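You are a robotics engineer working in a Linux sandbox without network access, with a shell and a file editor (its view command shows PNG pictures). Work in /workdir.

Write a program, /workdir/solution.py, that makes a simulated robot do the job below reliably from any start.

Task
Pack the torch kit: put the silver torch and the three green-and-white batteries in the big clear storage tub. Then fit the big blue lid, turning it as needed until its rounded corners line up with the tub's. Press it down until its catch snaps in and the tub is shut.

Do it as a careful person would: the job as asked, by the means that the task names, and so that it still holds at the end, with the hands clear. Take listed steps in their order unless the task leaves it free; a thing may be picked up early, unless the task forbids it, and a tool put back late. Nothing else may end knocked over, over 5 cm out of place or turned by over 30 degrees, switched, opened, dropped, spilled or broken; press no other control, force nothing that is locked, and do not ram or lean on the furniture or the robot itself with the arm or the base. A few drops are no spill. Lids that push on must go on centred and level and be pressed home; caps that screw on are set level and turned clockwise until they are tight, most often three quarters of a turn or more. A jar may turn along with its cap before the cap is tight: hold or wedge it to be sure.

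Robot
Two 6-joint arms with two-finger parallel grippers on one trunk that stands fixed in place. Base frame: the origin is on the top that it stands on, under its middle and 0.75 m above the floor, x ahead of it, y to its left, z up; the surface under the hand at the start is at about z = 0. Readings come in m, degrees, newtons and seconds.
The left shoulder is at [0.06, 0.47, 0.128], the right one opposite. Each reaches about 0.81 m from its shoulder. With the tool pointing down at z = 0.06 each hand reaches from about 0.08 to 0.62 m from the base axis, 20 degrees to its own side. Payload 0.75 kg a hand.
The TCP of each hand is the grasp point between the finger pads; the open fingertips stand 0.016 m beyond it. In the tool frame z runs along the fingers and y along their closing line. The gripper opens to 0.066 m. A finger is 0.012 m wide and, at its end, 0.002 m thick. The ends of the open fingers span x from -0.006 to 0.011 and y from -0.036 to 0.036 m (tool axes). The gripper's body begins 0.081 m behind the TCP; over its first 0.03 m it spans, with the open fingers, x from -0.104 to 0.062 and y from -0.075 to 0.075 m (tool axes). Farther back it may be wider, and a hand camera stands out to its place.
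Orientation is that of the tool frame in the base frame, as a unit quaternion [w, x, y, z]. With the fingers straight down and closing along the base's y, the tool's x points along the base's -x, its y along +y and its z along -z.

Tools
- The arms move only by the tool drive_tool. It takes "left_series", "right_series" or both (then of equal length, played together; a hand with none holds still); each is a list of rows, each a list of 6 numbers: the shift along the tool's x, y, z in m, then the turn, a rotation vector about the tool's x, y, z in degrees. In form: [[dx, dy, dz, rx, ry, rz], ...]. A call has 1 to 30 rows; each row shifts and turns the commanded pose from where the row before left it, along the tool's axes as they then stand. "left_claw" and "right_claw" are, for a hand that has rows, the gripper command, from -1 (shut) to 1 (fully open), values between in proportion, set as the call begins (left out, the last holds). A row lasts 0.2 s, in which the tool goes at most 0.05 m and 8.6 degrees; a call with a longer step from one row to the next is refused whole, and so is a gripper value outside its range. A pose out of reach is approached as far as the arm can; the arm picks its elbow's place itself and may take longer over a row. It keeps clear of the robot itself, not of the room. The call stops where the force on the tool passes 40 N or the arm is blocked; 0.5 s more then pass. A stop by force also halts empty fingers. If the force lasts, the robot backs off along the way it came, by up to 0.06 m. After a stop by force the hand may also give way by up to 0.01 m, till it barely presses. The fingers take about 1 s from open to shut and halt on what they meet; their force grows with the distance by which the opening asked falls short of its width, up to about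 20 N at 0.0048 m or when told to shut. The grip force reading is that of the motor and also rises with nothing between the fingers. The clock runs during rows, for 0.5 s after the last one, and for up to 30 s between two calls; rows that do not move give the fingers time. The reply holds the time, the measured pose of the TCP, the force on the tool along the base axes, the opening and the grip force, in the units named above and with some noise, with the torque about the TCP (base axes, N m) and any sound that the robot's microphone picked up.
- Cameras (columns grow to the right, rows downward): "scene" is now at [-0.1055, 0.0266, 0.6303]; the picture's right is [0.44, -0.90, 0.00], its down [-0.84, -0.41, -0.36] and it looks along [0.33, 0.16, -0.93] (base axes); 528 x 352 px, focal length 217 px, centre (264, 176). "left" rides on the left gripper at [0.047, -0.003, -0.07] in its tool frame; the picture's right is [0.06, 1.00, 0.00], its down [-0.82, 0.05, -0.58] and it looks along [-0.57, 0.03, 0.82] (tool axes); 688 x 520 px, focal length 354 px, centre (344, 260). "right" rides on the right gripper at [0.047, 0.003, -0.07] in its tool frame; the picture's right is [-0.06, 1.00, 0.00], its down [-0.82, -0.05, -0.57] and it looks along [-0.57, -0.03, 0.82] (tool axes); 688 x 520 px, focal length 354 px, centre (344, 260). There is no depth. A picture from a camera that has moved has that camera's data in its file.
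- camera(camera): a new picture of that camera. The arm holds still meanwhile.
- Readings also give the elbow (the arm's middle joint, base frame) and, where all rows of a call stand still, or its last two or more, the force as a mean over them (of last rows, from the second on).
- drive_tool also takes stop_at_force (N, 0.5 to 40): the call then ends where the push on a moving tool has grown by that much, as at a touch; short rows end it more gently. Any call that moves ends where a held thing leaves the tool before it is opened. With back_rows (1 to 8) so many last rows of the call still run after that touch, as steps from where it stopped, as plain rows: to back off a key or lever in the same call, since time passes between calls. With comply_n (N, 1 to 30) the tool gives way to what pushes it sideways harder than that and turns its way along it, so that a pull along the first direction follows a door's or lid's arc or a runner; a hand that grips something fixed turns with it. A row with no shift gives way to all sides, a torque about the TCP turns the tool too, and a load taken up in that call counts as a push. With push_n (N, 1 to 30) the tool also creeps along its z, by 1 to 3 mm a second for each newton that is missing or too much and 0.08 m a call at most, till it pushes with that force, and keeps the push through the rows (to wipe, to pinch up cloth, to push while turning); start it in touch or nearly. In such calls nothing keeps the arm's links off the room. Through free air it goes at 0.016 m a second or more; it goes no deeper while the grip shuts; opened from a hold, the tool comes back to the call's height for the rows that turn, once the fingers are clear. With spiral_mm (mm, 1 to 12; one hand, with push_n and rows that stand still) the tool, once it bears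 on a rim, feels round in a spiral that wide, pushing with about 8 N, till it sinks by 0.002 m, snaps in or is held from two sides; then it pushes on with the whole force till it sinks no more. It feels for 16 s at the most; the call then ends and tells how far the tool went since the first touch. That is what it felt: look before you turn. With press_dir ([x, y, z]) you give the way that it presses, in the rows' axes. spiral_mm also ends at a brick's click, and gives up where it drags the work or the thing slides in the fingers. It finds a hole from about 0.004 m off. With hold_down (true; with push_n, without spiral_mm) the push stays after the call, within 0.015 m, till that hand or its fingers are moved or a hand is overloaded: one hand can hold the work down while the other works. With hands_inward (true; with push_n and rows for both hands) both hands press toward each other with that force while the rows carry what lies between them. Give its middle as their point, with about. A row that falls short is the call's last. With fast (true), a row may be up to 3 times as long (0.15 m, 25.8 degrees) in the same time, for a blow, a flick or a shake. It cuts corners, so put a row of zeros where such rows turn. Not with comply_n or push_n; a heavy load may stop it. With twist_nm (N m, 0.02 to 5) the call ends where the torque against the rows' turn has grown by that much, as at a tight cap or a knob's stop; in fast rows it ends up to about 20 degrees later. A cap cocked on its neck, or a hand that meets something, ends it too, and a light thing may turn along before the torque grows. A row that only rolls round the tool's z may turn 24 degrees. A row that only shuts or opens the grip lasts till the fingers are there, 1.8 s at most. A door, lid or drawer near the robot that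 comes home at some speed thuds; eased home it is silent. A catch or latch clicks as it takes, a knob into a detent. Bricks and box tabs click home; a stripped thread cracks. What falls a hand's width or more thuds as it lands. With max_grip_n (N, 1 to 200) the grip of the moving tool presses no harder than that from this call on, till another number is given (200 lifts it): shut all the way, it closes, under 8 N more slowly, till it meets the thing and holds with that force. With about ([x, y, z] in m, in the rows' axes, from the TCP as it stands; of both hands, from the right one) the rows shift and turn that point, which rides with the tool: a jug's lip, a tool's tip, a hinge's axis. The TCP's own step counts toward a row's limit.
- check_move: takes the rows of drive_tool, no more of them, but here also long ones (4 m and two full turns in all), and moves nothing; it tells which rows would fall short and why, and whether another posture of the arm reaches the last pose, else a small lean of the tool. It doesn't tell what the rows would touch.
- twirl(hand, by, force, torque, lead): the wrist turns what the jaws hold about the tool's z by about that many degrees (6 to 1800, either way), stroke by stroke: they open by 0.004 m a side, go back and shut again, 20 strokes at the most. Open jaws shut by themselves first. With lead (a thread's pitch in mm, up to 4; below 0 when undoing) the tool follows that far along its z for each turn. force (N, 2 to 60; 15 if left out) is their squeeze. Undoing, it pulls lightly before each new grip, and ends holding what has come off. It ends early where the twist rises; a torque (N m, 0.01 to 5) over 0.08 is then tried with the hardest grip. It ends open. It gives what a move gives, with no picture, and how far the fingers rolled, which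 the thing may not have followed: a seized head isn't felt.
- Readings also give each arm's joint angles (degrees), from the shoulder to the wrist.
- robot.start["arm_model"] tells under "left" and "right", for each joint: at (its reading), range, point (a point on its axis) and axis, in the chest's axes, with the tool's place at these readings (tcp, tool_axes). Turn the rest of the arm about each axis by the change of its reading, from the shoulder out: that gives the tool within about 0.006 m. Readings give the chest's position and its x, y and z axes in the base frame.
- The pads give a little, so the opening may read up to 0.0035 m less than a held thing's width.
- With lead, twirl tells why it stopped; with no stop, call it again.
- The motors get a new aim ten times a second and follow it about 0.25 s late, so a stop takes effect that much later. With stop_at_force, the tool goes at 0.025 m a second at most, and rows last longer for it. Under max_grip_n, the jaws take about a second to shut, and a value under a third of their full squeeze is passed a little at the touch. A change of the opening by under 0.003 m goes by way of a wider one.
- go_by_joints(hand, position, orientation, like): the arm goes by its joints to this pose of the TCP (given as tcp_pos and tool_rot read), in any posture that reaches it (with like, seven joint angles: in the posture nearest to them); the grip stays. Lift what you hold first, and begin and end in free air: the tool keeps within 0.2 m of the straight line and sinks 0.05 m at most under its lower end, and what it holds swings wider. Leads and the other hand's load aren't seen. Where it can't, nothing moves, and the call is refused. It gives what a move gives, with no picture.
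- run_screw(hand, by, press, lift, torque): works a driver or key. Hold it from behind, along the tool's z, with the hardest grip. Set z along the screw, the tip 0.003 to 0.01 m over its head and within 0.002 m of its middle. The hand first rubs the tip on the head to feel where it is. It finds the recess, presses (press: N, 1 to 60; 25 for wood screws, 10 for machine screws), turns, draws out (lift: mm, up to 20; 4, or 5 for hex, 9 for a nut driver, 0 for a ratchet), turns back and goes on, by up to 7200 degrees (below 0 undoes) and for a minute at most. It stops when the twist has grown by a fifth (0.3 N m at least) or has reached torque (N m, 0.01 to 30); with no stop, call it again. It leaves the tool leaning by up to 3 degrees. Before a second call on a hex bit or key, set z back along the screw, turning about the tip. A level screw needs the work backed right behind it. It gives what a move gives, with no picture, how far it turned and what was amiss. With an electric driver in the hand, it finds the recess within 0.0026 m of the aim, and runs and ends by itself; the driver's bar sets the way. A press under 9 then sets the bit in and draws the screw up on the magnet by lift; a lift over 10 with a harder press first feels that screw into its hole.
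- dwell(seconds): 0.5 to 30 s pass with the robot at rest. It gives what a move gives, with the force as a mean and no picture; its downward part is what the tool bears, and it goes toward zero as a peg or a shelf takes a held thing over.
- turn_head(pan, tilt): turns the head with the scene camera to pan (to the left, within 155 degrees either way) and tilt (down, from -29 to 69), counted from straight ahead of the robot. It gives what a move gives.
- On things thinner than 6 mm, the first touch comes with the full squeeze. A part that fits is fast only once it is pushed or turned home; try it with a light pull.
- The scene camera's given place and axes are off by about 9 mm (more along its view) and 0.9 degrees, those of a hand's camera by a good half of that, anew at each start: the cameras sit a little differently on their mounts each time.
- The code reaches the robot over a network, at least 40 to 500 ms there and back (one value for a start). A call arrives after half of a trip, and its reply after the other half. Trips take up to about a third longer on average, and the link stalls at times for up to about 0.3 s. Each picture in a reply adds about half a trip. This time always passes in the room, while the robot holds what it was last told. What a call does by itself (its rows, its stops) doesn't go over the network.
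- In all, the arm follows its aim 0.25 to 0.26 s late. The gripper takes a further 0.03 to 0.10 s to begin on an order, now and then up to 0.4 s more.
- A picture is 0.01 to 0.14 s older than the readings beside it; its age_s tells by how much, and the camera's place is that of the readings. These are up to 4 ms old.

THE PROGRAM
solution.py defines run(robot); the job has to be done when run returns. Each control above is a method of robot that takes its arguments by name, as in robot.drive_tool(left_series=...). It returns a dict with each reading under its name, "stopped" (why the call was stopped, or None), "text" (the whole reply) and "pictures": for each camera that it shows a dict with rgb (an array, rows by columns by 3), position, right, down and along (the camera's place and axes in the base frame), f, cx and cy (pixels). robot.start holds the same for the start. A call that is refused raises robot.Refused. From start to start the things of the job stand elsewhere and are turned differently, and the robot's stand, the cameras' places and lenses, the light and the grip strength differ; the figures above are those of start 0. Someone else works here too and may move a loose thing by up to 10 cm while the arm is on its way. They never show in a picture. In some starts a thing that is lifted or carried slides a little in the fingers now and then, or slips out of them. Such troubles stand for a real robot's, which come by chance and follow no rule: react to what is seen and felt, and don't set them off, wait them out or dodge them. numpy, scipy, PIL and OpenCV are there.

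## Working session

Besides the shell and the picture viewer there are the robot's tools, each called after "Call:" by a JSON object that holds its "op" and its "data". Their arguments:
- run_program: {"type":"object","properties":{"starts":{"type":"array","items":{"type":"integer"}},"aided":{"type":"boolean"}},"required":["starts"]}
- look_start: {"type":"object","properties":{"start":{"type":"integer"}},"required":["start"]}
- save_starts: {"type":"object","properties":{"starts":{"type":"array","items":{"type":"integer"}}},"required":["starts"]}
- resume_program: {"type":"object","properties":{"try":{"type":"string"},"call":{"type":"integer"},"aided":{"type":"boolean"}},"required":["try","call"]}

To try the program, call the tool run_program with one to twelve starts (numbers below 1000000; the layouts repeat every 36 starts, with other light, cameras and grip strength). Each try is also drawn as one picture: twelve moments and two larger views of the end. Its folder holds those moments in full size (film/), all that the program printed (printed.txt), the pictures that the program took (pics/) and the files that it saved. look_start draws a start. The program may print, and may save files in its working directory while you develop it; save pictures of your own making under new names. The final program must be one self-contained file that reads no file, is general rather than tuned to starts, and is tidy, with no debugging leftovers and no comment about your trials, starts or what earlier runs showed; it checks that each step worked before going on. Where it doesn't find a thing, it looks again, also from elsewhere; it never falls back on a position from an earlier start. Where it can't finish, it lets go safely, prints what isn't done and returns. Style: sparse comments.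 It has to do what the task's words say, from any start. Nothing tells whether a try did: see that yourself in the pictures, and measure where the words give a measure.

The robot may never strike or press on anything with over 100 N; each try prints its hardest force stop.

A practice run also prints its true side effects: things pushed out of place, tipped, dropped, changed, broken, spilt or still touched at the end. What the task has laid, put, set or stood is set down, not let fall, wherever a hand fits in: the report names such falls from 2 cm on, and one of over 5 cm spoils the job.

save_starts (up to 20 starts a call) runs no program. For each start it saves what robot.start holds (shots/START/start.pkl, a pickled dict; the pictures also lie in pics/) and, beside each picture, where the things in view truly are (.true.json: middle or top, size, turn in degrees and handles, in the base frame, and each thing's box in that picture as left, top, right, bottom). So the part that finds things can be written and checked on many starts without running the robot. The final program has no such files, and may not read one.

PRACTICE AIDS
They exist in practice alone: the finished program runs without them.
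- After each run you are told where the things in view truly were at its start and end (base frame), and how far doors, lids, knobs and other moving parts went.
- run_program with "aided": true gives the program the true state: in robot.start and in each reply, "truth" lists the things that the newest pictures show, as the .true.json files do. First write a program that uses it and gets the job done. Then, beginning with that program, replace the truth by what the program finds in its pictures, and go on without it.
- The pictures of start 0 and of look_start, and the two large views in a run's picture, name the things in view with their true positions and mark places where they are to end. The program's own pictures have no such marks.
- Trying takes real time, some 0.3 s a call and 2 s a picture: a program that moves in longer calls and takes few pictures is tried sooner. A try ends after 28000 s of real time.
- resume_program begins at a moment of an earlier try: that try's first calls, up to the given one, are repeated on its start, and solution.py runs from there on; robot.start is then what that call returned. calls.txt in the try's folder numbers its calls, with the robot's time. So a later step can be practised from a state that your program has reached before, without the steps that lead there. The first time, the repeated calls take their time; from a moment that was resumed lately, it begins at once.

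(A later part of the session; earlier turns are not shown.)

```bash
cd /workdir && ls && wc -l src/*.py dev/dbg.py && cat mk.sh && cat src/a_geom.py
```

```text
dev
mk.sh
pics
runs
shots
solution.py
src
start0
  160 src/a_geom.py
  413 src/b_vision.py
  150 src/c_room.py
  293 src/d_arm.py
  128 src/e_plan.py
  528 src/f_job.py
  110 dev/dbg.py
 1782 total
#!/bin/bash
cd /workdir; cat src/*.py > solution.py
if [ "$1" != final ]; then cat dev/dbg.py >> solution.py; if [ -n "$1" ]; then cat $1 >> solution.py; fi; fi
python -c "import solution" && wc -l solution.py
"""Packs a torch and three batteries into a clear tub, then fits its lid and presses it shut."""
import re
from collections import Counter
from contextlib import contextmanager
from dataclasses import dataclass, replace
from functools import cached_property, partial
from itertools import product
from typing import Callable

import cv2
import numpy as np
from scipy import ndimage, optimize
from scipy.spatial import cKDTree
from scipy.spatial.distance import cdist
from scipy.spatial.transform import Rotation

rad = np.radians
UP = np.array([0.0, 0.0, 1.0])
DOWN = np.diag([-1.0, 1.0, -1.0])

# Tub and lid are rounded squares; their rings are given as (half width, height).
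SQUARENESS = 3.1
TUB_RINGS = ((0.1206, 0.1085), (0.1206, 0.095), (0.0947, 0.0037), (0.0639, 0.0031))
LID_RINGS = ((0.1285, 0.0), (0.1285, 0.005), (0.125, 0.014))
TUB_TOP, TUB_FLOOR = 0.1085, 0.004
LID_SEAT, LID_TOP, LID_PANEL, LID_RIM = 0.100, 0.014, 0.004, 0.120


# ---------------------------------------------------------------- geometry

def turn(axis, angle):
    """Rotation matrices about x, y or z for any array of angles."""
    angle = np.asarray(angle, float)
    k = "xyz".index(axis)
    i, j = (k + 1) % 3, (k + 2) % 3
    m = np.zeros(angle.shape + (3, 3))
    m[..., k, k] = 1
    m[..., i, i] = m[..., j, j] = np.cos(angle)
    m[..., j, i] = np.sin(angle)
    m[..., i, j] = -np.sin(angle)
    return m


def attitude(yaw, roll=0.0, pitch=0.0):
    """Tool pointing down, turned by yaw, leaned across its jaws by roll and along them by pitch."""
    return turn("z", yaw) @ DOWN @ turn("x", roll) @ turn("y", pitch)


def rotvec(m):
    return Rotation.from_matrix(m).as_rotvec()


def matrix(v):
    return Rotation.from_rotvec(v).as_matrix()


def wrap(angle, period=2 * np.pi):
    return (angle + period / 2) % period - period / 2


def norm(v):
    return np.linalg.norm(v, axis=-1)


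def heading(angle):
    return np.stack([np.cos(angle), np.sin(angle), np.zeros_like(angle, float)], -1)


def grid(*values):
    return [g.ravel() for g in np.meshgrid(*values, indexing="ij")]


def to_segment(points, a, b):
    ab = b - a
    t = np.clip(((points - a) * ab).sum(-1) / ((ab * ab).sum(-1) + 1e-12), 0, 1)
    return norm(points - a - t[..., None] * ab)


def ramp(value, low, high):
    return np.clip((value - low) / (high - low), 0, 1)


def girth(x, y):
    """Half width of the rounded square that passes through a point."""
    return (np.abs(x) ** SQUARENESS + np.abs(y) ** SQUARENESS) ** (1 / SQUARENESS)


def ring(half, z, count=120):
    out = heading((np.arange(count) + 0.5) * 2 * np.pi / count)
    return out * (half / girth(out[:, 0], out[:, 1]))[:, None] + z * UP


def yaw_of(r):
    return np.arctan2(r[..., 1, 0], r[..., 0, 0])


def line(p0, r0, p1, r1, shares):
    """Poses along the straight way between two poses."""
    shares = np.asarray(shares, float)[:, None]
    return p0 + shares * (p1 - p0), r0 @ matrix(shares * rotvec(r0.T @ r1))


class Linkage:
    """Kinematics of one arm. Angles: azimuth, upper arm, elbow, forearm roll, wrist bend, tool roll."""

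    def __init__(self, model, chest):
        used = [0, 1, 3, 4, 5, 6]
        points = np.array(model["point"])[used] + chest
        tcp = np.array(model["tcp"]) + chest
        self.shoulder = points[1]
        self.upper = norm(points[2] - points[1])
        self.fore = norm(points[4] - points[2])
        self.hand = norm(tcp - points[4])
        q = self.inverse(tcp, np.array(model["tool_axes"]).T)
        sign = np.sign((self.axes(q) * np.array(model["axis"])[used]).sum(-1))
        travel = rad(np.array(model["range"])[used] - np.array(model["at"])[used, None])
        ends = q[:, None] + sign[:, None] * travel
        self.low, self.high = ends.min(1) + rad(3), ends.max(1) - rad(3)
        self.low[2], self.low[4] = rad(30), rad(15)

    def joints(self, q):
        plane = turn("z", q[..., 0])
        elbow = self.shoulder + self.upper * (plane @ turn("y", q[..., 1]))[..., 2]
        forearm = plane @ turn("y", q[..., 1] + q[..., 2])
        return elbow, elbow + self.fore * forearm[..., 2], forearm

    def forward(self, q):
        _, wrist, forearm = self.joints(q)
        r = forearm @ turn("z", q[..., 3]) @ turn("y", q[..., 4]) @ turn("z", q[..., 5])
        return wrist + self.hand * r[..., 2], r

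    def axes(self, q):
        forearm = self.joints(q)[2]
        bend = forearm @ turn("z", q[3])
        return np.array([UP, forearm[:, 1], forearm[:, 1], forearm[:, 2], bend[:, 1], self.forward(q)[1][:, 2]])

    def inverse(self, p, r):
        w = p - self.hand * r[..., 2] - self.shoulder
        azimuth = np.arctan2(w[..., 1], w[..., 0])
        cos = ((w * w).sum(-1) - self.upper ** 2 - self.fore ** 2) / (2 * self.upper * self.fore)
        elbow = np.arccos(np.clip(cos, -1, 1))
        upper = np.arctan2(norm(w[..., :2]), w[..., 2]) - np.arctan2(
            self.fore * np.sin(elbow), self.upper + self.fore * np.cos(elbow))
        m = np.swapaxes(turn("z", azimuth) @ turn("y", upper + elbow), -1, -2) @ r
        return np.stack([azimuth, upper, elbow, np.arctan2(m[..., 1, 2], m[..., 0, 2]),
                         np.arccos(np.clip(m[..., 2, 2], -1, 1)), np.arctan2(m[..., 2, 1], -m[..., 2, 0])], -1)

    def links(self, q):
        """Points along the outer half of the upper arm and along the forearm."""
        elbow, wrist, _ = (part[:, None] for part in self.joints(q))
        shares = np.arange(0, 1, 0.2)[:, None]
        return np.concatenate([elbow + (self.shoulder - elbow) * shares[1:3], elbow + (wrist - elbow) * shares], 1)

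    def stretch(self, q):
        """How far the wrist stands ahead of the first axis."""
        return self.upper * np.sin(q[..., 1]) + self.fore * np.sin(q[..., 1] + q[..., 2])

    def spare(self, q):
        """The angle left to the nearest limit."""
        return np.minimum(np.minimum(q - self.low, self.high - q).min(-1), (self.stretch(q) - 0.07) / self.fore)
```

```bash
cd /workdir && cat src/b_vision.py
```

```text
# ---------------------------------------------------------------- vision

class Eye:
    """A camera and its errors: six joint offsets of the arm that bears it, then the mount's shift and turn."""

    def __init__(self, name, start, linkage=None):
        self.name, self.linkage = name, linkage
        self.error = np.zeros(12)
        self.spread = np.repeat([rad(2.0), 0.012, rad(1.0)], [6, 3, 3])
        if linkage:
            self.spread = np.repeat([rad(0.7), rad(2.0), 0.004, 0.008, rad(0.5)], [3, 3, 2, 1, 3])
            p, r = tool_pose(start, name)
            position, axes = camera_pose(start["pictures"][name])
            self.mount = r.T @ (position - p), r.T @ axes

    def true_pose(self, position, axes, error):
        if self.linkage:
            r = axes @ self.mount[1].T
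            p = position - r @ self.mount[0]
            p, r = self.linkage.forward(self.linkage.inverse(p, r) + error[:6])
            position, axes = p + r @ self.mount[0], r @ self.mount[1]
        return position + axes @ error[6:9], axes @ matrix(error[9:])


def tool_pose(reply, hand):
    w, x, y, z = reply[hand + "_tool_rot"]
    return np.array(reply[hand + "_tcp_pos"]), Rotation.from_quat([x, y, z, w]).as_matrix()


def camera_pose(data):
    return np.array(data["position"]), matrix(rotvec(np.array([data["right"], data["down"], data["along"]]).T))


class Picture:
    def __init__(self, eye, data):
        self.eye, self.read = eye, camera_pose(data)
        self.f, self.centre = data["f"], np.array([data["cx"], data["cy"]]) - 0.5
        rgb = cv2.GaussianBlur(np.asarray(data["rgb"], np.float32), (0, 0), 0.7)
        wood = (rgb[..., 2] < 0.5 * rgb[..., 1]) & (rgb[..., 0] > rgb[..., 1])
        if wood.mean() > 0.05:
            red, green, _ = np.median(rgb[wood], axis=0)
            rgb = rgb * np.clip([95 / red, 68 / green, 68 / green], 0.6, 1.6).astype(np.float32)
        self.rgb = rgb
        self.r, self.g, self.b = cv2.split(rgb + 1)
        self.place()

    def place(self):
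        self.position, self.axes = self.eye.true_pose(*self.read, self.eye.error)

    def project(self, points):
        local = (points - self.position) @ self.axes
        return self.f * local[..., :2] / np.maximum(local[..., 2:], 1e-3) + self.centre

    def sample(self, image, pixels):
        pixels = np.clip(pixels, -9, 9999).astype(np.float32)
        return cv2.remap(image, pixels[..., 0], pixels[..., 1], cv2.INTER_LINEAR)

    def flatten(self, feature, xs, ys, z):
        """A feature map seen from above, on the plane at height z; indexed by x, then y."""
        x, y = np.meshgrid(xs, ys, indexing="ij")
        return self.sample(getattr(self, feature), self.project(np.stack([x, y, np.full_like(x, z)], -1)))

    @cached_property
    def wood(self):
        return ramp(self.b / self.g, 0.7, 0.5) * ramp(self.r / self.g, 1.1, 1.25) * (1 - self.orange)

    @cached_property
    def orange(self):
        return ramp(self.r / (self.g + 3), 1.52, 1.66) * ramp(self.r, 35, 50)

    @cached_property
    def green(self):
        return ramp((self.g - np.maximum(self.r, self.b)) / (self.g + 15), 0.02, 0.18)

    @cached_property
    def white(self):
        return ramp(np.minimum(self.r, self.b), 45, 125)

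    @cached_property
    def silver(self):
        return ramp(self.b / self.r, 0.5, 1.1) * ramp(self.r, 35, 60)

    @cached_property
    def blue(self):
        return ramp((self.b - self.r) / (self.r + self.g + self.b + 20), 0.2, 0.36) * ramp(self.b / self.g, 1.1, 1.35)

    @cached_property
    def ridge(self):
        return ramp(self.brighter(2 * round(self.f / 90) + 1), 3, 25)

    @cached_property
    def gleam(self):
        return ramp(self.brighter(int(self.f / 6)), 5, 50)

    def brighter(self, size):
        return cv2.morphologyEx(self.b, cv2.MORPH_TOPHAT, np.ones((size, size), np.uint8))


def contrast(distance, band, surround=1.0, side=True):
    """Weights that favour the inside of an outline (distance below 0) and disfavour a band around it."""
    inside = ramp(distance, 0.001, -0.001)
    around = (1 - inside) * ramp(distance, band + 0.001, band - 0.001) * side
    return inside / inside.sum() - surround * around / around.sum()


def tub_pattern(u, v):
    rim, _, floor, inner = (np.abs(girth(u, v) - half) for half, _ in TUB_RINGS)
    return [("ridge", 0.102, contrast(rim - 0.005, 0.012, 0.5)),
            ("ridge", 0.0035, contrast(np.minimum(floor, inner) - 0.004, 0.01, 0.5))]


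def lid_pattern(u, v):
    return [("blue", 0.007, contrast(girth(u, v) - LID_RINGS[0][0], 0.025))]


def torch_radius(u):
    return np.interp(u, [0.022, 0.047], [0.0147, 0.022])


def torch_pattern(u, v, feature="silver"):
    distance = np.maximum(np.abs(v) - torch_radius(u), np.abs(u) - 0.084)
    return [(feature, 0.019, contrast(distance, 0.012, side=side)) for side in (v > 0, v < 0)]


def battery_pattern(u, v):
    def part(middle, half):
        return contrast(np.maximum(np.abs(v) - 0.0072, np.abs(u - middle) - half), 0.005, 0.7)
    return [("green", 0.007, part(0.0135, 0.011)), ("white", 0.007, part(-0.0115, 0.014))]


def rim_points(picture, p, r, reach):
    """Points of the tub's rings, and where the picture shows the bright line of each."""
    model = np.array([ring(*size) for size in TUB_RINGS]) @ r.T + p
    pixels = picture.project(model)
    normals = outward(pixels)
    lines = picture.project(np.array([ring(*size, 500) for size in TUB_RINGS]) @ r.T + p)
    apart = np.array([cKDTree(np.delete(lines, k, 0).reshape(-1, 2)).query(pixels[k])[0] for k in range(4)])
    model, pixels, normals = (a[apart > picture.f / 65] for a in (model, pixels, normals))
    steps, colours = profiles(picture, pixels, normals, reach)
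    light = colours[..., 2]
    middle, before, after = light[:, 12:-12], light[:, :-24], light[:, 24:]
    strength = 2 * middle - light[:, 2:-22] - light[:, 22:-2] - 6 * (steps / reach) ** 2
    seen = (middle - np.maximum(before, after) > 3) & (colours[:, 12:-12, 0] > 0.55 * middle)
    return strongest(model, pixels, normals, steps, strength, seen & (np.minimum(before, after) > 5))


def outline_points(picture, p, r, reach):
    """Points of the lid's silhouette, and where the blue ends in the picture."""
    model = np.array([ring(*size) for size in LID_RINGS]) @ r.T + p
    pixels = picture.project(model)
    normals = outward(pixels)[1]
    outer = (pixels * normals).sum(-1).argmax(0), np.arange(len(normals))
    steps, colours = profiles(picture, pixels[outer], normals, reach)
    blue = (colours[..., 2] - colours[..., 0]) / (colours.sum(-1) + 20)
    edge = (colours[..., 2] - 2.6 * colours[..., 0]) / (colours[..., 2] + 2.6 * colours[..., 0] + 250)
    seen = (blue[:, :-24] > 0.28) & (blue[:, :-24] - blue[:, 24:] > 0.17) & (colours[:, 24:].sum(-1) > 75)
    return strongest(model[outer], pixels[outer], normals, steps, (edge[:, 9:-15] - edge[:, 15:-9]) * seen, seen)


def outward(pixels):
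    along = np.roll(pixels, -1, -2) - np.roll(pixels, 1, -2)
    normals = along[..., ::-1] * [1, -1] / (norm(along)[..., None] + 1e-9)
    return normals * np.sign((normals * (pixels - pixels.mean(-2, keepdims=True))).sum())


def profiles(picture, pixels, normals, reach):
    steps = np.arange(-reach - 3, reach + 3.01, 0.25)
    across = pixels[:, None] + steps[:, None] * normals[:, None]
    along = normals[:, None, ::-1] * [1, -1]
    if not len(pixels):
        return steps[12:-12], np.zeros((0, len(steps), 3))
    colours = np.mean([picture.sample(picture.rgb, across + k * along) for k in (-1.5, 0, 1.5)], 0)
    return steps[12:-12], ndimage.gaussian_filter1d(colours, 1.5, axis=1)


def strongest(model, pixels, normals, steps, strength, seen):
    best = strength.argmax(1)
    keep = seen[np.arange(len(best)), best] & (best > 0) & (best < len(steps) - 1)
    return model[keep], (pixels + steps[best, None] * normals)[keep], normals[keep]


@dataclass(frozen=True)
class Kind:
    name: str
    pattern: Callable
    half_length: float
    period: float
    step: float
    least_score: float
    edges: Callable = None
    half_width: float = 0.0
    height: float = 0.0
    mark: float = 0.0


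TUB = Kind("tub", tub_pattern, 0.14, np.pi / 2, 0.004, 0.2, rim_points)
LID = Kind("lid", lid_pattern, 0.15, np.pi / 2, 0.005, 0.5, outline_points)
TORCH = Kind("torch", torch_pattern, 0.084, 2 * np.pi, 0.002, 0.5, half_width=0.0147, height=0.018)
BATTERY = Kind("battery", battery_pattern, 0.025, 2 * np.pi, 0.001, 0.3, half_width=0.007, height=0.007, mark=0.0135)
SEEN_IN_TUB = {TORCH: replace(TORCH, pattern=partial(torch_pattern, feature="gleam"), least_score=0.28),
               BATTERY: replace(BATTERY, least_score=0.4)}


@dataclass(eq=False)
class Thing:
    kind: Kind
    p: np.ndarray
    r: np.ndarray
    score: float = 0.0
    information: np.ndarray = None


def relative(thing, p, r):
    return replace(thing, p=r.T @ (thing.p - p), r=r.T @ thing.r)


def absolute(thing, p, r):
    return replace(thing, p=p + r @ thing.p, r=r @ thing.r)


def lying(thing):
    return Thing(thing.kind, np.array([*thing.p[:2], thing.kind.height]), turn("z", yaw_of(thing.r)), thing.score)


def search(picture, kind, low, high, coarse=1, lift=0.0):
    """All places between two corners where a kind of thing seems to lie, the likeliest first."""
    step = kind.step * coarse
    pad = int((1.15 * kind.half_length + 0.012) / step)
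    xs, ys = (np.arange(a - pad * step, b + pad * step, step) for a, b in zip(low[:2], high[:2]))
    u, v = np.mgrid[-pad:pad + 1, -pad:pad + 1] * step
    maps = [picture.flatten(feature, xs, ys, z + lift) for feature, z, _ in kind.pattern(u, v)]
    yaws = np.arange(0, kind.period - 1e-6, rad(6 * coarse))
    scores = np.ones((len(yaws), len(xs), len(ys)), np.float32)
    for score, c, s in zip(scores, np.cos(yaws), np.sin(yaws)):
        for flat, (_, _, weights) in zip(maps, kind.pattern(c * u + s * v, c * v - s * u)):
            score *= np.maximum(cv2.filter2D(flat, -1, weights.astype(np.float32)), 0) ** (1 / len(maps))
    scores = scores[:, pad:-pad, pad:-pad]
    best = scores.max(0)
    peaks = np.argwhere((best == ndimage.maximum_filter(best, 9)) & (best > kind.least_score))
    found = []
    for i, j in sorted(peaks, key=lambda at: -best[tuple(at)])[:12]:
        k = scores[:, i, j].argmax()
        a, b, c = scores[np.arange(k - 1, k + 2) % len(yaws), i, j]
        yaw = yaws[k] + yaws[1] * (a - c) / (2 * (a - 2 * b + c) - 1e-9)
        found.append(Thing(kind, np.array([xs[i + pad], ys[j + pad], kind.height + lift]), turn("z", yaw), float(b)))
    return distinct(found)


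def distinct(things):
    """Drops the weaker of two finds whose middles or marks coincide."""
    kept = []
    for thing in sorted(things, key=lambda thing: -thing.score):
        if all(norm(thing.p - other.p + u * (thing.r - other.r)[:, 0]) > 0.45 * thing.kind.half_length
               for other in kept for u in (0, thing.kind.mark)):
            kept.append(thing)
    return kept


def agreement(picture, thing):
    """How well the part of a thing that is in view matches where it is believed to lie."""
    u, v = np.mgrid[-0.1:0.1:0.001, -0.04:0.04:0.001]
    scores = []
    for feature, z, weights in thing.kind.pattern(u, v):
        pixels = picture.project(np.stack([u, v, np.full_like(u, z - thing.kind.height)], -1) @ thing.r.T + thing.p)
        seen = ((pixels > 0) & (pixels < picture.rgb.shape[1::-1])).all(-1)
        values = picture.sample(getattr(picture, feature), pixels)
        inside, around = (np.average(values, weights=seen * np.maximum(w, 0) + 1e-12) for w in (weights, -weights))
        scores.append(inside - around)
    return min(scores)


def fit(thing, pictures, shift, tilt, reaches=(8, 5, 3, 2, 2), upright=False):
    """Refines the pose of the tub or lid on its edges; the score is the number of edge points that agree."""
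    spread = np.repeat([shift, tilt], 3) * ([1, 1, 1e-3, 1e-3, 1e-3, 1] if upright else 1)
    p, r = thing.p, thing.r
    for reach in reaches:
        matches = [thing.kind.edges(picture, p, r, reach) for picture in pictures]
        models = [(points - p) @ r for points, _, _ in matches]
        for _ in range(3):
            misses, slopes = [], []
            for picture, model, (_, pixels, normals) in zip(pictures, models, matches):
                arms = model @ r.T
                seen = picture.project(p + arms)
                depth = (p + arms - picture.position) @ picture.axes[:, 2]
                lean = (normals * (seen - picture.centre)).sum(-1) / picture.f
                slope = np.column_stack([normals, -lean]) @ picture.axes.T * (picture.f / depth)[:, None]
                misses.append((normals * (seen - pixels)).sum(-1))
                slopes.append(np.hstack([slope, np.cross(arms, slope)]))
            miss, slope = np.concatenate(misses), np.vstack(slopes)
            weight = 1 / (1 + (miss / (0.25 * reach)) ** 2) / (0.3 * reach) ** 2
            information = slope.T @ (weight[:, None] * slope)
            strayed = np.concatenate([p - thing.p, rotvec(r @ thing.r.T)])
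            change = -np.linalg.solve(information + np.diag(spread ** -2.0),
                                      slope.T @ (weight * miss) + strayed / spread ** 2)
            p, r = p + change[:3], matrix(change[3:]) @ r
    return Thing(thing.kind, p, r, float((np.abs(miss) < 0.7).sum()), information)


def sight_tub(picture, guess, rng):
    """The tub's pose as one picture shows it, errors of the camera included. Its rings are easily mixed up."""
    starts = [guess] + search(picture, replace(TUB, least_score=0.08), guess.p - 0.12, guess.p + 0.12)[:2]
    best = max((fit(start, [picture], 0.02, rad(5), (10, 7, 5, 3, 2)) for start in starts), key=lambda t: t.score)
    for k in range(18):
        start, lean = best if k % 2 else starts[:2][-1], matrix(rng.normal(0, rad(3.5), 3))
        start = Thing(TUB, start.p + 0.05 * (UP - lean @ UP) + rng.normal(0, 0.005, 3), lean @ start.r)
        best = max(best, fit(start, [picture], 0.02, rad(5), (7, 5, 3, 2)), key=lambda t: t.score)
    return fit(best, [picture], 0.02, rad(5), (3, 2, 2))


@dataclass
class Sighting:
    picture: Picture
    seen: Thing
    tub: Thing

    @property
    def sound(self):
        return self.seen.score > 0.42 * self.picture.f


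def calibrate(sightings):
    """Finds the errors of cameras and arms, and the places of the tub, that make all its sightings agree."""
    eyes = list(dict.fromkeys(each.picture.eye for each in sightings))
    tubs = list(dict.fromkeys(each.tub for each in sightings))
    spread, count = np.concatenate([eye.spread for eye in eyes] + [np.ones(3 * len(tubs))]), 12 * len(eyes)
    first = np.concatenate([eye.error for eye in eyes] + [[*tub.p[:2], yaw_of(tub.r)] for tub in tubs]) / spread
    noise = np.diag(np.repeat([0.0012, rad(0.3)], 3) ** 2)
    local = [relative(each.seen, each.picture.position, each.picture.axes) for each in sightings]
    whiten = [np.linalg.inv(np.linalg.cholesky(4 * np.linalg.inv(each.seen.information + np.eye(6)) + noise))
              for each in sightings]

    def unpack(scaled):
        x = scaled * spread
        return dict(zip(eyes, x[:count].reshape(-1, 12))), dict(zip(tubs, x[count:].reshape(-1, 3)))

    def misses(scaled):
        errors, places = unpack(scaled)
        out = [scaled[:count], (scaled - first)[count:]]
        for each, tub, weights in zip(sightings, local, whiten):
            eye, (x, y, yaw) = each.picture.eye, places[each.tub]
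            seen = absolute(tub, *eye.true_pose(*each.picture.read, errors[eye]))
            miss = weights @ [*seen.p - [x, y, 0], -seen.r[1, 2], seen.r[0, 2], wrap(yaw_of(seen.r) - yaw, TUB.period)]
            out.append(each.sound * miss / (1 + miss @ miss / 9) ** 0.3)
        return np.concatenate(out)

    errors, places = unpack(optimize.least_squares(misses, first, x_scale="jac", ftol=1e-5).x)
    for eye, error in errors.items():
        eye.error = error
    for tub, (x, y, yaw) in places.items():
        tub.p, tub.r = np.array([x, y, 0.0]), turn("z", yaw)
    for each, tub in zip(sightings, local):
        each.picture.place()
        each.seen = absolute(tub, each.picture.position, each.picture.axes)


def sight(guess, pictures, upright=True):
    """The tub or lid near where it was, or wherever it has been moved to from there."""
    kind, starts = guess.kind, [guess]
    for picture in pictures:
        starts += search(picture, kind, guess.p - 0.13, guess.p + 0.13, lift=guess.p[2])[:1]
    fits = [fit(start, pictures, 0.01, rad(3), (12, 8, 5, 3, 2, 2), upright) for start in starts]
    return max(fits, key=lambda thing: thing.score)


def tumbled(guesses, pictures, rng):
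    """The lid near one of some guesses, however it is tilted."""
    def refined(start):
        return fit(start, pictures, 0.04, rad(20), (16, 12, 8, 5, 3, 2, 2))

    best = max(map(refined, guesses), key=lambda lid: lid.score)
    for k in range(40):
        start = best if k % 2 else guesses[k // 2 % len(guesses)]
        start = Thing(LID, start.p + rng.normal(0, 0.008, 3), matrix(rng.normal(0, rad(16), 3)) @ start.r)
        best = max(best, refined(start), key=lambda lid: lid.score)
    return best


def spot(picture, kind, centre, reach, lift=0.0):
    """Torches or batteries near a point."""
    found, lenient = [], replace(kind, least_score=0.8 * kind.least_score)
    for rough in search(picture, lenient, centre - reach, centre + reach, 2, lift):
        found += search(picture, kind, rough.p - 8 * kind.step, rough.p + 8 * kind.step, 1, lift)[:1]
    return distinct(found)


def wall_in(pictures):
    """The wall stands a little behind the far edge of the wood."""
    xs, ys = np.arange(0.7, 0.2, -0.002), np.arange(-0.55, 0.55, 0.01)
    wood = ndimage.binary_opening(np.max([p.flatten("wood", xs, ys, 0) for p in pictures], 0) > 0.5, np.ones((5, 2)))
    return np.percentile(xs[wood.argmax(0)][wood.any(0)], 70) + 0.027 if wood.any() else None


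def clutter_in(picture, wall):
    """Spheres around things that are partly orange. A long streak on the table's plane is something tall."""
    xs, ys = np.arange(-0.1, 0.7, 0.003), np.arange(-0.9, 0.9, 0.003)
    cells = np.stack(np.meshgrid(xs, ys, indexing="ij"), -1)
    orange, white = (picture.flatten(feature, xs, ys, 0.01) > 0.5 for feature in ("orange", "white"))
    labels, count = ndimage.label(ndimage.binary_opening(orange))
    clutter = []
    for blob in (labels == label for label in range(1, count + 1)):
        away = norm(cells[blob] - picture.position[:2])
        foot = cells[blob][away < away.min() + 0.05].mean(0)
        if blob.sum() < 25 or foot[0] > wall or abs(foot[1]) > 0.68:
            continue
        if blob.sum() > 300:
            clutter.append(np.array([[*foot, z, 0.045 + 0.02 * (z > 0.15)] for z in (0.03, 0.08, 0.13, 0.18)]))
        else:
            joined = ndimage.binary_dilation(blob | white, iterations=2) & (norm(cells - foot) < 0.05)
            blob = ndimage.binary_propagation(blob, mask=joined) & (blob | white)
            clutter.append(np.array([[*cell, 0.004, 0.009] for cell in [foot, *cells[::3, ::3][blob[::3, ::3]]]]))
    return clutter
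```

```bash
cd /workdir && cat src/c_room.py src/d_arm.py
```

```text
# ---------------------------------------------------------------- free space

# Spheres (x, y, z, radius) in the tool frame: half of one finger when shut, the hand's body, the wrist.
FINGER = np.array([(0.004, 0.002, 0.013, 0.003), (0.006, 0.004, 0.004, 0.004), (0.008, 0.006, -0.008, 0.006),
                   (0.010, 0.008, -0.022, 0.008), (0.012, 0.010, -0.038, 0.011), (0.014, 0.013, -0.056, 0.014),
                   (0.009, 0.013, -0.074, 0.013)])
PALM = np.array([(x, y, -0.095, 0.018) for x in (-0.014, 0.01) for y in np.linspace(-0.063, 0.063, 5)]
                + [(x, y, z, r) for x, z, r in ((-0.068, -0.135, 0.021), (-0.097, -0.124, 0.025))
                   for y in (-0.008, 0.008)] + [(0.051, 0, -0.092, 0.014), (0.03, 0, -0.095, 0.012)])
WRIST = np.array([(-0.01, 0, -0.128, 0.036), (0, 0, -0.17, 0.036), (0, 0, -0.2, 0.042)])
POLE = np.array([(-0.17 * z, 0, z, 0.04) for z in np.arange(0.04, 0.7, 0.04)] + [(0, 0, 0, 0.06)])
# The robot keeps its hand out of these spheres around an arm's turret.
KEEP_OUT = np.array([(0.042, y, 0.055, 0.07) for y in (-0.028, 0.028)] + [(-0.09, 0, 0.03, 0.07)]
                    + [(-0.021, y, 0.057, 0.072) for y in (-0.041, 0.041)])
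TURRET_RADIUS, TURRET_TOP = 0.058, 0.18
TIP, OPEN, EMPTY, LINK, UNSURVEYED = 0.016, 0.066, 0.007, 0.035, 0.64
# Comfortable gaps to the joint limits, the arm, its base, the table, the wall, the tub, the robot and loose things.
COMFORT = np.array([0.022, 0.022, 0.016, 0.022, 0.022, 0.016, 0.022, 0.014])
JOINT_SCALE, LEVEL_SCALE = np.array([0.35, 0.35, 0.3, 0.15, 0.18, 0.1]), np.array([1, 1, 1, 0.2])


def finger_spheres(opening):
    half = FINGER + [0, opening / 2, 0, 0]
    return np.vstack([half * [a, b, 1, 1] for a in (-1, 1) for b in (-1, 1)])


def thing_spheres(thing):
    kind = thing.kind
    if kind is LID:
        points, radii = np.vstack([ring(LID_RIM, 0.007, 48), ring(0.06, 0.007, 12)]), np.full(60, 0.008)
    else:
        u = np.linspace(-1, 1, 11 if kind is TORCH else 5) * (kind.half_length - 0.7 * kind.half_width)
        points, radii = np.outer(u, [1, 0, 0]), torch_radius(u) if kind is TORCH else np.full(5, kind.half_width)
    return np.column_stack([points @ thing.r.T + thing.p, radii])


def carried(spheres, p, r):
    """Centres of spheres that ride on each of many tool poses."""
    return p[:, None] + np.swapaxes(r @ spheres[:, :3].T, 1, 2)


def slab(across, above):
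    return np.hypot(np.maximum(across, 0), np.maximum(above, 0)) + np.minimum(np.maximum(across, above), 0)


def to_spheres(points, spheres):
    spheres = np.vstack([(0, 0, 9, 0), *spheres])
    return (cdist(points.reshape(-1, 3), spheres[:, :3]) - spheres[:, 3]).min(1).reshape(points.shape[:-1])


def to_tub(points, tub):
    local = (points - tub.p) @ tub.r
    half, z = girth(local[..., 0], local[..., 1]), local[..., 2]
    side = to_segment(np.stack([half, z], -1), np.array(TUB_RINGS[2]), np.array([0.115, 0.094]))
    return np.minimum(side - 0.001, slab(np.abs(half - 0.117) - 0.004, np.abs(z - 0.102) - 0.0065))


def to_lid(points, lid):
    local = (points - lid.p) @ lid.r
    return slab(girth(local[..., 0], local[..., 1]) - LID_RINGS[0][0], np.abs(local[..., 2] - 0.007) - 0.007)


class Room:
    """What stands where, and how far an arm would be from it."""

    def __init__(self):
        self.wall, self.level, self.tub, self.lid = np.inf, 0.0, None, None
        self.things, self.clutter, self.arms = [], [], []

    def put(self, thing):
        if thing.kind is LID:
            self.lid = thing
        else:
            self.things.append(lying(thing))

    def forget(self, thing):
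        self.things = [other for other in self.things if other is not thing]
        if thing is self.lid:
            self.lid = None

    @contextmanager
    def expecting(self, spheres):
        clutter, self.clutter = self.clutter, self.clutter + list(spheres)
        try:
            yield
        finally:
            self.clutter = clutter

    def distances(self, points, arm, ignore=()):
        """Distances from points to the wall, the tub, the robot and the loose things."""
        x, y, z = np.moveaxis(points, -1, 0)
        robot = to_spheres(points, [POLE] + [other.spheres() for other in self.arms if other is not arm])
        for each in self.arms:
            robot = np.minimum(robot, slab(each.radius(points) - TURRET_RADIUS, z - TURRET_TOP))
        loose = to_spheres(points, self.clutter + [thing_spheres(t) for t in self.things if t not in ignore])
        loose = np.minimum(loose, slab(UNSURVEYED - np.abs(y) + np.maximum(z - 0.04, 0), z - 0.15))
        if self.lid and self.lid not in ignore:
            loose = np.minimum(loose, to_lid(points, self.lid))
        tub = to_tub(points, self.tub) if self.tub and self.tub not in ignore else np.ones_like(x)
        return np.stack([self.wall - x, tub, robot, loose], -1)

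    def gaps(self, arm, q, opening, load=None, ignore=(), on_table=False):
        """The least gap to each kind of obstacle, for each of many postures."""
        linkage = arm.linkage
        p, r = linkage.forward(q)
        low = np.vstack([finger_spheres(opening)] + ([thing_spheres(load)] if load else []))
        hand = np.vstack([low, PALM, WRIST])
        centres = np.concatenate([carried(hand, p, r), linkage.links(q)], 1)
        radii = np.pad(hand[:, 3], (0, centres.shape[1] - len(hand)), constant_values=LINK)
        elbow, wrist, _ = (part[:, None] for part in linkage.joints(q))
        body = slice(0, len(low) + len(PALM))
        own = np.minimum(to_segment(centres[:, body], linkage.shoulder, elbow),
                         to_segment(centres[:, body], elbow, wrist)) - radii[body] - LINK
        read, bare = q - arm.eye.error[:6], np.vstack([finger_spheres(opening), PALM])
        base = to_spheres(carried(bare, *linkage.forward(read)) - linkage.shoulder * [1, 1, 0], [KEEP_OUT]) - bare[:, 3]
        table = (centres[..., 2] - radii - self.level)[:, len(low) if on_table else 0:]
        others = self.distances(centres, arm, ignore) - radii[:, None]
        return np.column_stack([0.02 + 0.4 * linkage.spare(read), own.min(1), base.min(1), table.min(1), others.min(1)])


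def route(start, goal, gaps, scale, margin, rng):
    """Waypoints that keep a margin; near an end that lacks it, the margin need only grow with the distance."""
    ends = np.array([start, goal])
    least = gaps(ends) - 0.002

    def free(states):
        grown = least + 0.08 * cdist(states * scale, ends * scale)[..., None]
        return (gaps(states) > np.minimum(grown.min(1), margin)).all(-1)

    def joined(a, b):
        states = np.linspace(a, b, int(norm((b - a) * scale) / 0.01) + 3)
        return free(states[1::5]).all() and free(states).all()

    if joined(start, goal):
        return [goal]
    for count in (250, 1000):
        spread = rng.uniform(0.01, 0.13, (count, 1)) * rng.normal(size=(count, len(scale))) / scale
        nodes = start + rng.uniform(-0.1, 1.1, (count, 1)).clip(0, 1) * (goal - start) + spread
        nodes = nodes[free(nodes)]
        out, back = (nodes[np.array([joined(end, node) for node in nodes], bool)] for end in ends)
        length = (norm((out - start) * scale)[:, None] + 1.3 * cdist(out * scale, back * scale)
                  + norm((back - goal) * scale))
        pairs = np.column_stack(np.unravel_index(np.argsort(length, None), length.shape))
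        direct = [(i, j) for i, j in pairs if (out[i] == back[j]).all()][:1]
        for i, j in [*pairs[:count // 5], *direct, *rng.permutation(pairs)[:count // 5]]:
            if joined(out[i], back[j]):
                return [out[i], back[j], goal]
    return None


# ---------------------------------------------------------------- motion

# A joint stays behind its aim by its friction; the upper arm's friction and sag grow per metre of stretch.
PLAY, STRETCH_PLAY, STRETCH_SAG = rad([0.25, 0.2, 0.45, 0.2, 0.3, 0.3]), rad(2.2), rad(-4.0)
UPPER_ARM = np.eye(6)[1]
REST = rad([0, -33, 100, 0, 108, 0])


class Trouble(Exception):
    """A step went wrong and may be tried again."""


@contextmanager
def attempt(otherwise):
    try:
        yield
    except Trouble as trouble:
        print(f"{otherwise}: {trouble}")


class Link:
    """Calls the robot, keeps its latest readings and counts the snaps that it hears."""

    def __init__(self, robot):
        self.robot, self.readings, self.snaps = robot, robot.start, 0

    def call(self, control, **arguments):
        try:
            reply = getattr(self.robot, control)(**arguments)
        except self.robot.Refused as refusal:
            raise Trouble(f"{control} was refused: {refusal}")
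        self.snaps += bool(re.search(r"heard:.*(snap|click)", reply["text"]))
        if "time_s" in reply:
            self.readings = reply
        return reply

    def picture(self, eye):
        return Picture(eye, self.call("camera", camera=eye.name)["pictures"][eye.name])


@dataclass
class Station:
    """A pose to work in, the straight way down to it, and a stroke to be made from there."""
    arm: "Arm"
    p: np.ndarray
    r: np.ndarray
    lead: np.ndarray
    stroke: np.ndarray
    cost: float

    @property
    def entry(self):
        return self.arm.linkage.inverse(self.p + self.lead, self.r)

    def above(self, height):
        return self.p + self.lead * height / self.lead[2], self.r


class Arm:
    """Works in true angles, which differ from the readings by the offsets that its camera has revealed."""

    def __init__(self, name, link, room, rng):
        start = link.readings
        self.name, self.link, self.room, self.rng = name, link, room, rng
        self.linkage = Linkage(start["arm_model"][name], np.array(start["chest position"]))
        self.eye = Eye(name, start, self.linkage)
        self.aim = self.read
        self.load = None
        self.margin = 0.035

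    @property
    def read(self):
        return self.linkage.inverse(*tool_pose(self.link.readings, self.name))

    @property
    def q(self):
        return self.read + self.eye.error[:6]

    @property
    def pose(self):
        return self.linkage.forward(self.q)

    @property
    def held(self):
        return absolute(self.load, *self.pose)

    @property
    def width(self):
        return self.link.readings[self.name + "_width"]

    def radius(self, points):
        return norm((points - self.linkage.shoulder)[..., :2])

    def spheres(self, q=None):
        """The arm as an obstacle for the other one."""
        q = (self.q if q is None else q)[None]
        hand = np.vstack([finger_spheres(self.width)[::3], PALM, WRIST] + [thing_spheres(t) for t in [self.load] if t])
        links = self.linkage.links(q)[0]
        return np.vstack([np.column_stack([carried(hand, *self.linkage.forward(q))[0], hand[:, 3] + 0.015]),
                          np.column_stack([links, np.full(len(links), LINK + 0.015)])])

    def gaps(self, q):
        return self.room.gaps(self, q, self.width, self.load)

    def look(self):
        return self.link.picture(self.eye)

    def rows(self, aims):
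        p, r = self.linkage.forward(np.asarray(aims))
        back = np.swapaxes(r[:-1], 1, 2)
        return np.hstack([(back @ np.diff(p, axis=0)[..., None])[..., 0], np.degrees(rotvec(back @ r[1:]))]).tolist()

    def play(self, aims, opening=None, **options):
        if opening is not None:
            options[self.name + "_claw"] = float(2 * opening / OPEN - 1)
        stopped = self.link.call("drive_tool", **{self.name + "_series": self.rows(aims)}, **options)["stopped"]
        self.aim = self.read if stopped else aims[-1]
        if stopped and "as much as was asked" not in stopped:
            raise Trouble(stopped)
        return bool(stopped)

    def drive(self, path, **options):
        """Follows postures, leading each joint by its play. Tells whether a touch ended the move."""
        for first in range(0, len(path), 30):
            part = np.vstack([self.read, path[first:first + 30] - self.eye.error[:6]])
            stretch = self.linkage.stretch(part)[:, None] * UPPER_ARM
            sag, plays = STRETCH_SAG * stretch, PLAY + STRETCH_PLAY * stretch
            slack = [np.clip(self.aim - self.read - sag[0], -plays[0], plays[0])]
            for step, play in zip(np.diff(part, axis=0), plays[1:]):
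                slack.append(np.clip(slack[-1] + 8 * step, -play, play))
            if self.play(part + sag + slack, **options):
                return True
            if self.miss(*self.linkage.forward(part[-1] + self.eye.error[:6])) > 0.04:
                raise Trouble(f"the {self.name} arm fell short")
        return False

    def miss(self, p, r):
        here, axes = self.pose
        return norm(p - here) + 0.1 * norm(rotvec(r @ axes.T))

    def grip(self, opening, rows=5):
        self.play([self.aim] * (rows + 1), opening)

    def settle(self, p, r, within=0.001):
        goal = self.linkage.inverse(p, r)
        for _ in range(4):
            if self.miss(p, r) < within:
                break
            self.drive(np.linspace(self.q, goal, 3)[1:])

    def slide(self, p, r, step=0.005, **options):
        """Moves the tool along a straight line."""
        here, axes = self.pose
        count = int(max(norm(p - here), 0.25 * norm(rotvec(r @ axes.T))) / step) + 1
        return self.drive(self.linkage.inverse(*line(here, axes, p, r, np.arange(1, count + 1) / count)), **options)

    def lower(self, p, r, step=0.005, force=20):
        """Slides until something resists. A stretched arm is soft, and its friction drowns the force reading."""
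        guard = {"stop_at_force": force} if self.q[2] > rad(42) else {}
        for again in range(4):
            before = self.pose[0]
            if not self.slide(p, r, step, **guard) or (again and norm(self.pose[0] - before) < 0.001):
                break
        return self.pose[0][2] - p[2]

    def touch(self, p, r):
        """Comes to rest on a surface that is expected at a pose. Tells how much higher it lies."""
        short = self.lower(p - 0.003 * UP, r, 0.002, 13) - 0.003
        self.play(np.linspace(self.aim, self.read, 3))
        return short

    def press(self, force):
        """Leans straight down until the force has grown by so much, then eases off."""
        start, (p, r) = self.aim, self.linkage.forward(self.aim)
        if not self.play(self.linkage.inverse(p - np.arange(0, 0.04, 0.002)[:, None] * UP, r), stop_at_force=force):
            self.play(np.linspace(self.aim, start, 6))

    def sweep(self, states, to_angles, step):
        """Goes through waypoints, easing into and out of each."""
        path = []
        for a, b in zip(states, states[1:]):
            p, r = self.linkage.forward(to_angles(np.linspace(a, b, 20)))
            turns = norm(rotvec(np.swapaxes(r[:-1], 1, 2) @ r[1:]))
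            count = int(1.5 * 19 * np.maximum(norm(np.diff(p, axis=0)), 0.28 * turns).max() / step) + 2
            shares = np.arange(1, count + 1)[:, None] / count
            if norm(b - a) > 1e-9:
                path.append(to_angles(a + (b - a) * shares ** 2 * (3 - 2 * shares)))
        if path:
            self.drive(np.vstack(path))

    def go(self, goal):
        way = route(self.q, goal, self.gaps, JOINT_SCALE, self.margin, self.rng)
        if way is None:
            raise Trouble(f"no free way for the {self.name} arm")
        self.sweep([self.q, *way], lambda q: q, 0.025 if self.load else 0.036)

    def level_angles(self, load, states):
        """Postures that hold a load level at states of x, y, z and yaw."""
        r = turn("z", states[..., 3]) @ load.r.T
        return self.linkage.inverse(states[..., :3] - r @ load.p, r)

    def level_route(self, load, start, goal, ignore=()):
        """Waypoints on which a load stays level between two of its poses."""
        yaw = yaw_of(start.r)
        ends = np.array([[*start.p, yaw], [*goal.p, yaw + wrap(yaw_of(goal.r) - yaw)]])
        way = route(*ends, lambda states: self.room.gaps(self, self.level_angles(load, states), 0.02, load, ignore),
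                    LEVEL_SCALE, self.margin, self.rng)
        return way and [ends[0], *way]

    def carry(self, goal):
        way = self.level_route(self.load, self.held, goal)
        if way is None:
            raise Trouble(f"no free way for the {self.load.kind.name}")
        self.slide(*self.linkage.forward(self.level_angles(self.load, way[0])))
        self.sweep(way, lambda states: self.level_angles(self.load, states), 0.015)

    def holding(self, goal):
        """The tool pose that puts the load at a pose."""
        r = goal.r @ self.load.r.T
        return goal.p - r @ self.load.p, r

    def rise(self, height):
        """Goes straight up towards a height, as far as there is room."""
        p, r = self.pose
        path = self.linkage.inverse(p + np.arange(0, max(height - p[2], 0.001), 0.012)[:, None] * UP, r)
        gaps = self.gaps(path)
        free = np.cumprod((gaps > np.minimum(gaps[0] - 0.003, self.margin)).all(1)).astype(bool)
        self.drive(path[free][1:])

    def rest(self):
        if norm((self.q - REST) * JOINT_SCALE) > 0.02:
            self.go(REST)

    def reaches(self, station, opening):
        """Asks the robot whether its own body leaves room for a station near its base."""
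        if self.radius(station.p) > 0.19:
            return True
        if abs(self.width - opening) > 0.004:
            self.grip(opening)
        work = self.linkage.inverse(station.p - 0.003 * UP + np.linspace(0, station.stroke, 6), station.r)
        rows = self.rows(np.vstack([np.linspace(self.q, station.entry, 6), work]) - self.eye.error[:6])
        last_short = re.search(r"(\d+) \(row", self.link.call("check_move", **{self.name + "_series": rows})["text"])
        return not last_short or int(last_short[1]) < 6

    def stations(self, p, r, lead, cost, opening, load=None, ignore=(), keep=120, stroke=0.0):
        """Those of many poses that are free along their leads and a stroke, the cheapest and roomiest first."""
        def crowding(gaps):
            return np.where(gaps.min(-1) > 0.002, (3 * ramp(gaps, COMFORT, 0.002) ** 2).sum(-1), np.inf)

        def gaps(q):
            return self.room.gaps(self, q, opening, load, ignore, on_table=True)

        lead, stroke = np.broadcast_to(lead, p.shape), np.broadcast_to(stroke, p.shape)
        q, entry = self.linkage.inverse(p, r), self.linkage.inverse(p + lead, r)
        cost = cost + 2 * ramp(entry[:, 2], rad(60), rad(30))
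        able = np.flatnonzero(np.minimum(self.linkage.spare(q), self.linkage.spare(entry)) > -0.04)
        able = able[np.argsort(cost[able])[:25 * keep]]
        if not len(able):
            return []
        rough = cost[able] + crowding(gaps(q[able]))
        found = []
        for i in able[np.argsort(rough)[:min(keep, np.isfinite(rough).sum())]]:
            shifts = np.vstack([np.linspace(0, way, 9) for way in (lead[i], stroke[i]) if way.any()])
            tight = crowding(gaps(self.linkage.inverse(p[i] + shifts, r[i])).min(0))
            travel = 0.5 * norm((entry[i] - self.q) * JOINT_SCALE)
            found.append(Station(self, p[i], r[i], lead[i], stroke[i], cost[i] + tight + travel))
        return sorted((station for station in found if np.isfinite(station.cost)), key=lambda s: s.cost)

    def viewpoints(self, target, distances, slants, ignore=()):
        """Free postures from which the camera sees a point above the fingertips, and how clear each view is."""
        azimuth, spin, slant, distance = self.rng.uniform(
            [-np.pi, -np.pi, rad(slants[0]), distances[0]], [np.pi, np.pi, rad(slants[1]), distances[1]], (2500, 4)).T
        frame = turn("z", azimuth) @ turn("y", slant)
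        r = frame @ turn("z", spin) @ DOWN @ turn("y", rad(16))
        away = distance[:, None] * frame[..., 2]
        q = self.linkage.inverse(target + away - r @ self.eye.mount[0], r)
        keep = np.flatnonzero(self.linkage.spare(q) > 0.03)
        if len(keep):
            keep = keep[self.gaps(q[keep]).min(1) > self.margin]
        sight = target + np.linspace(0.15, 0.9, 8)[:, None] * away[keep, None]
        return q[keep], self.room.distances(sight, self, ignore)[..., 1:].min((1, 2), initial=1)

    def view(self, target, distances, slants, ignore=(), near=None):
        """Takes a picture of a point from a posture near the present or the given one."""
        q, clear = self.viewpoints(target, distances, slants, ignore)
        if not len(q):
            raise Trouble(f"no viewpoint for the {self.name} camera")
        travel = norm((q - (self.q if near is None else near)) * JOINT_SCALE)
        askew = self.linkage.forward(q)[1][:, 2, 1] ** 2
        self.go(q[np.argmin(travel + askew + 0.3 * ramp(clear, 0.04, 0))])
        return self.look()
```

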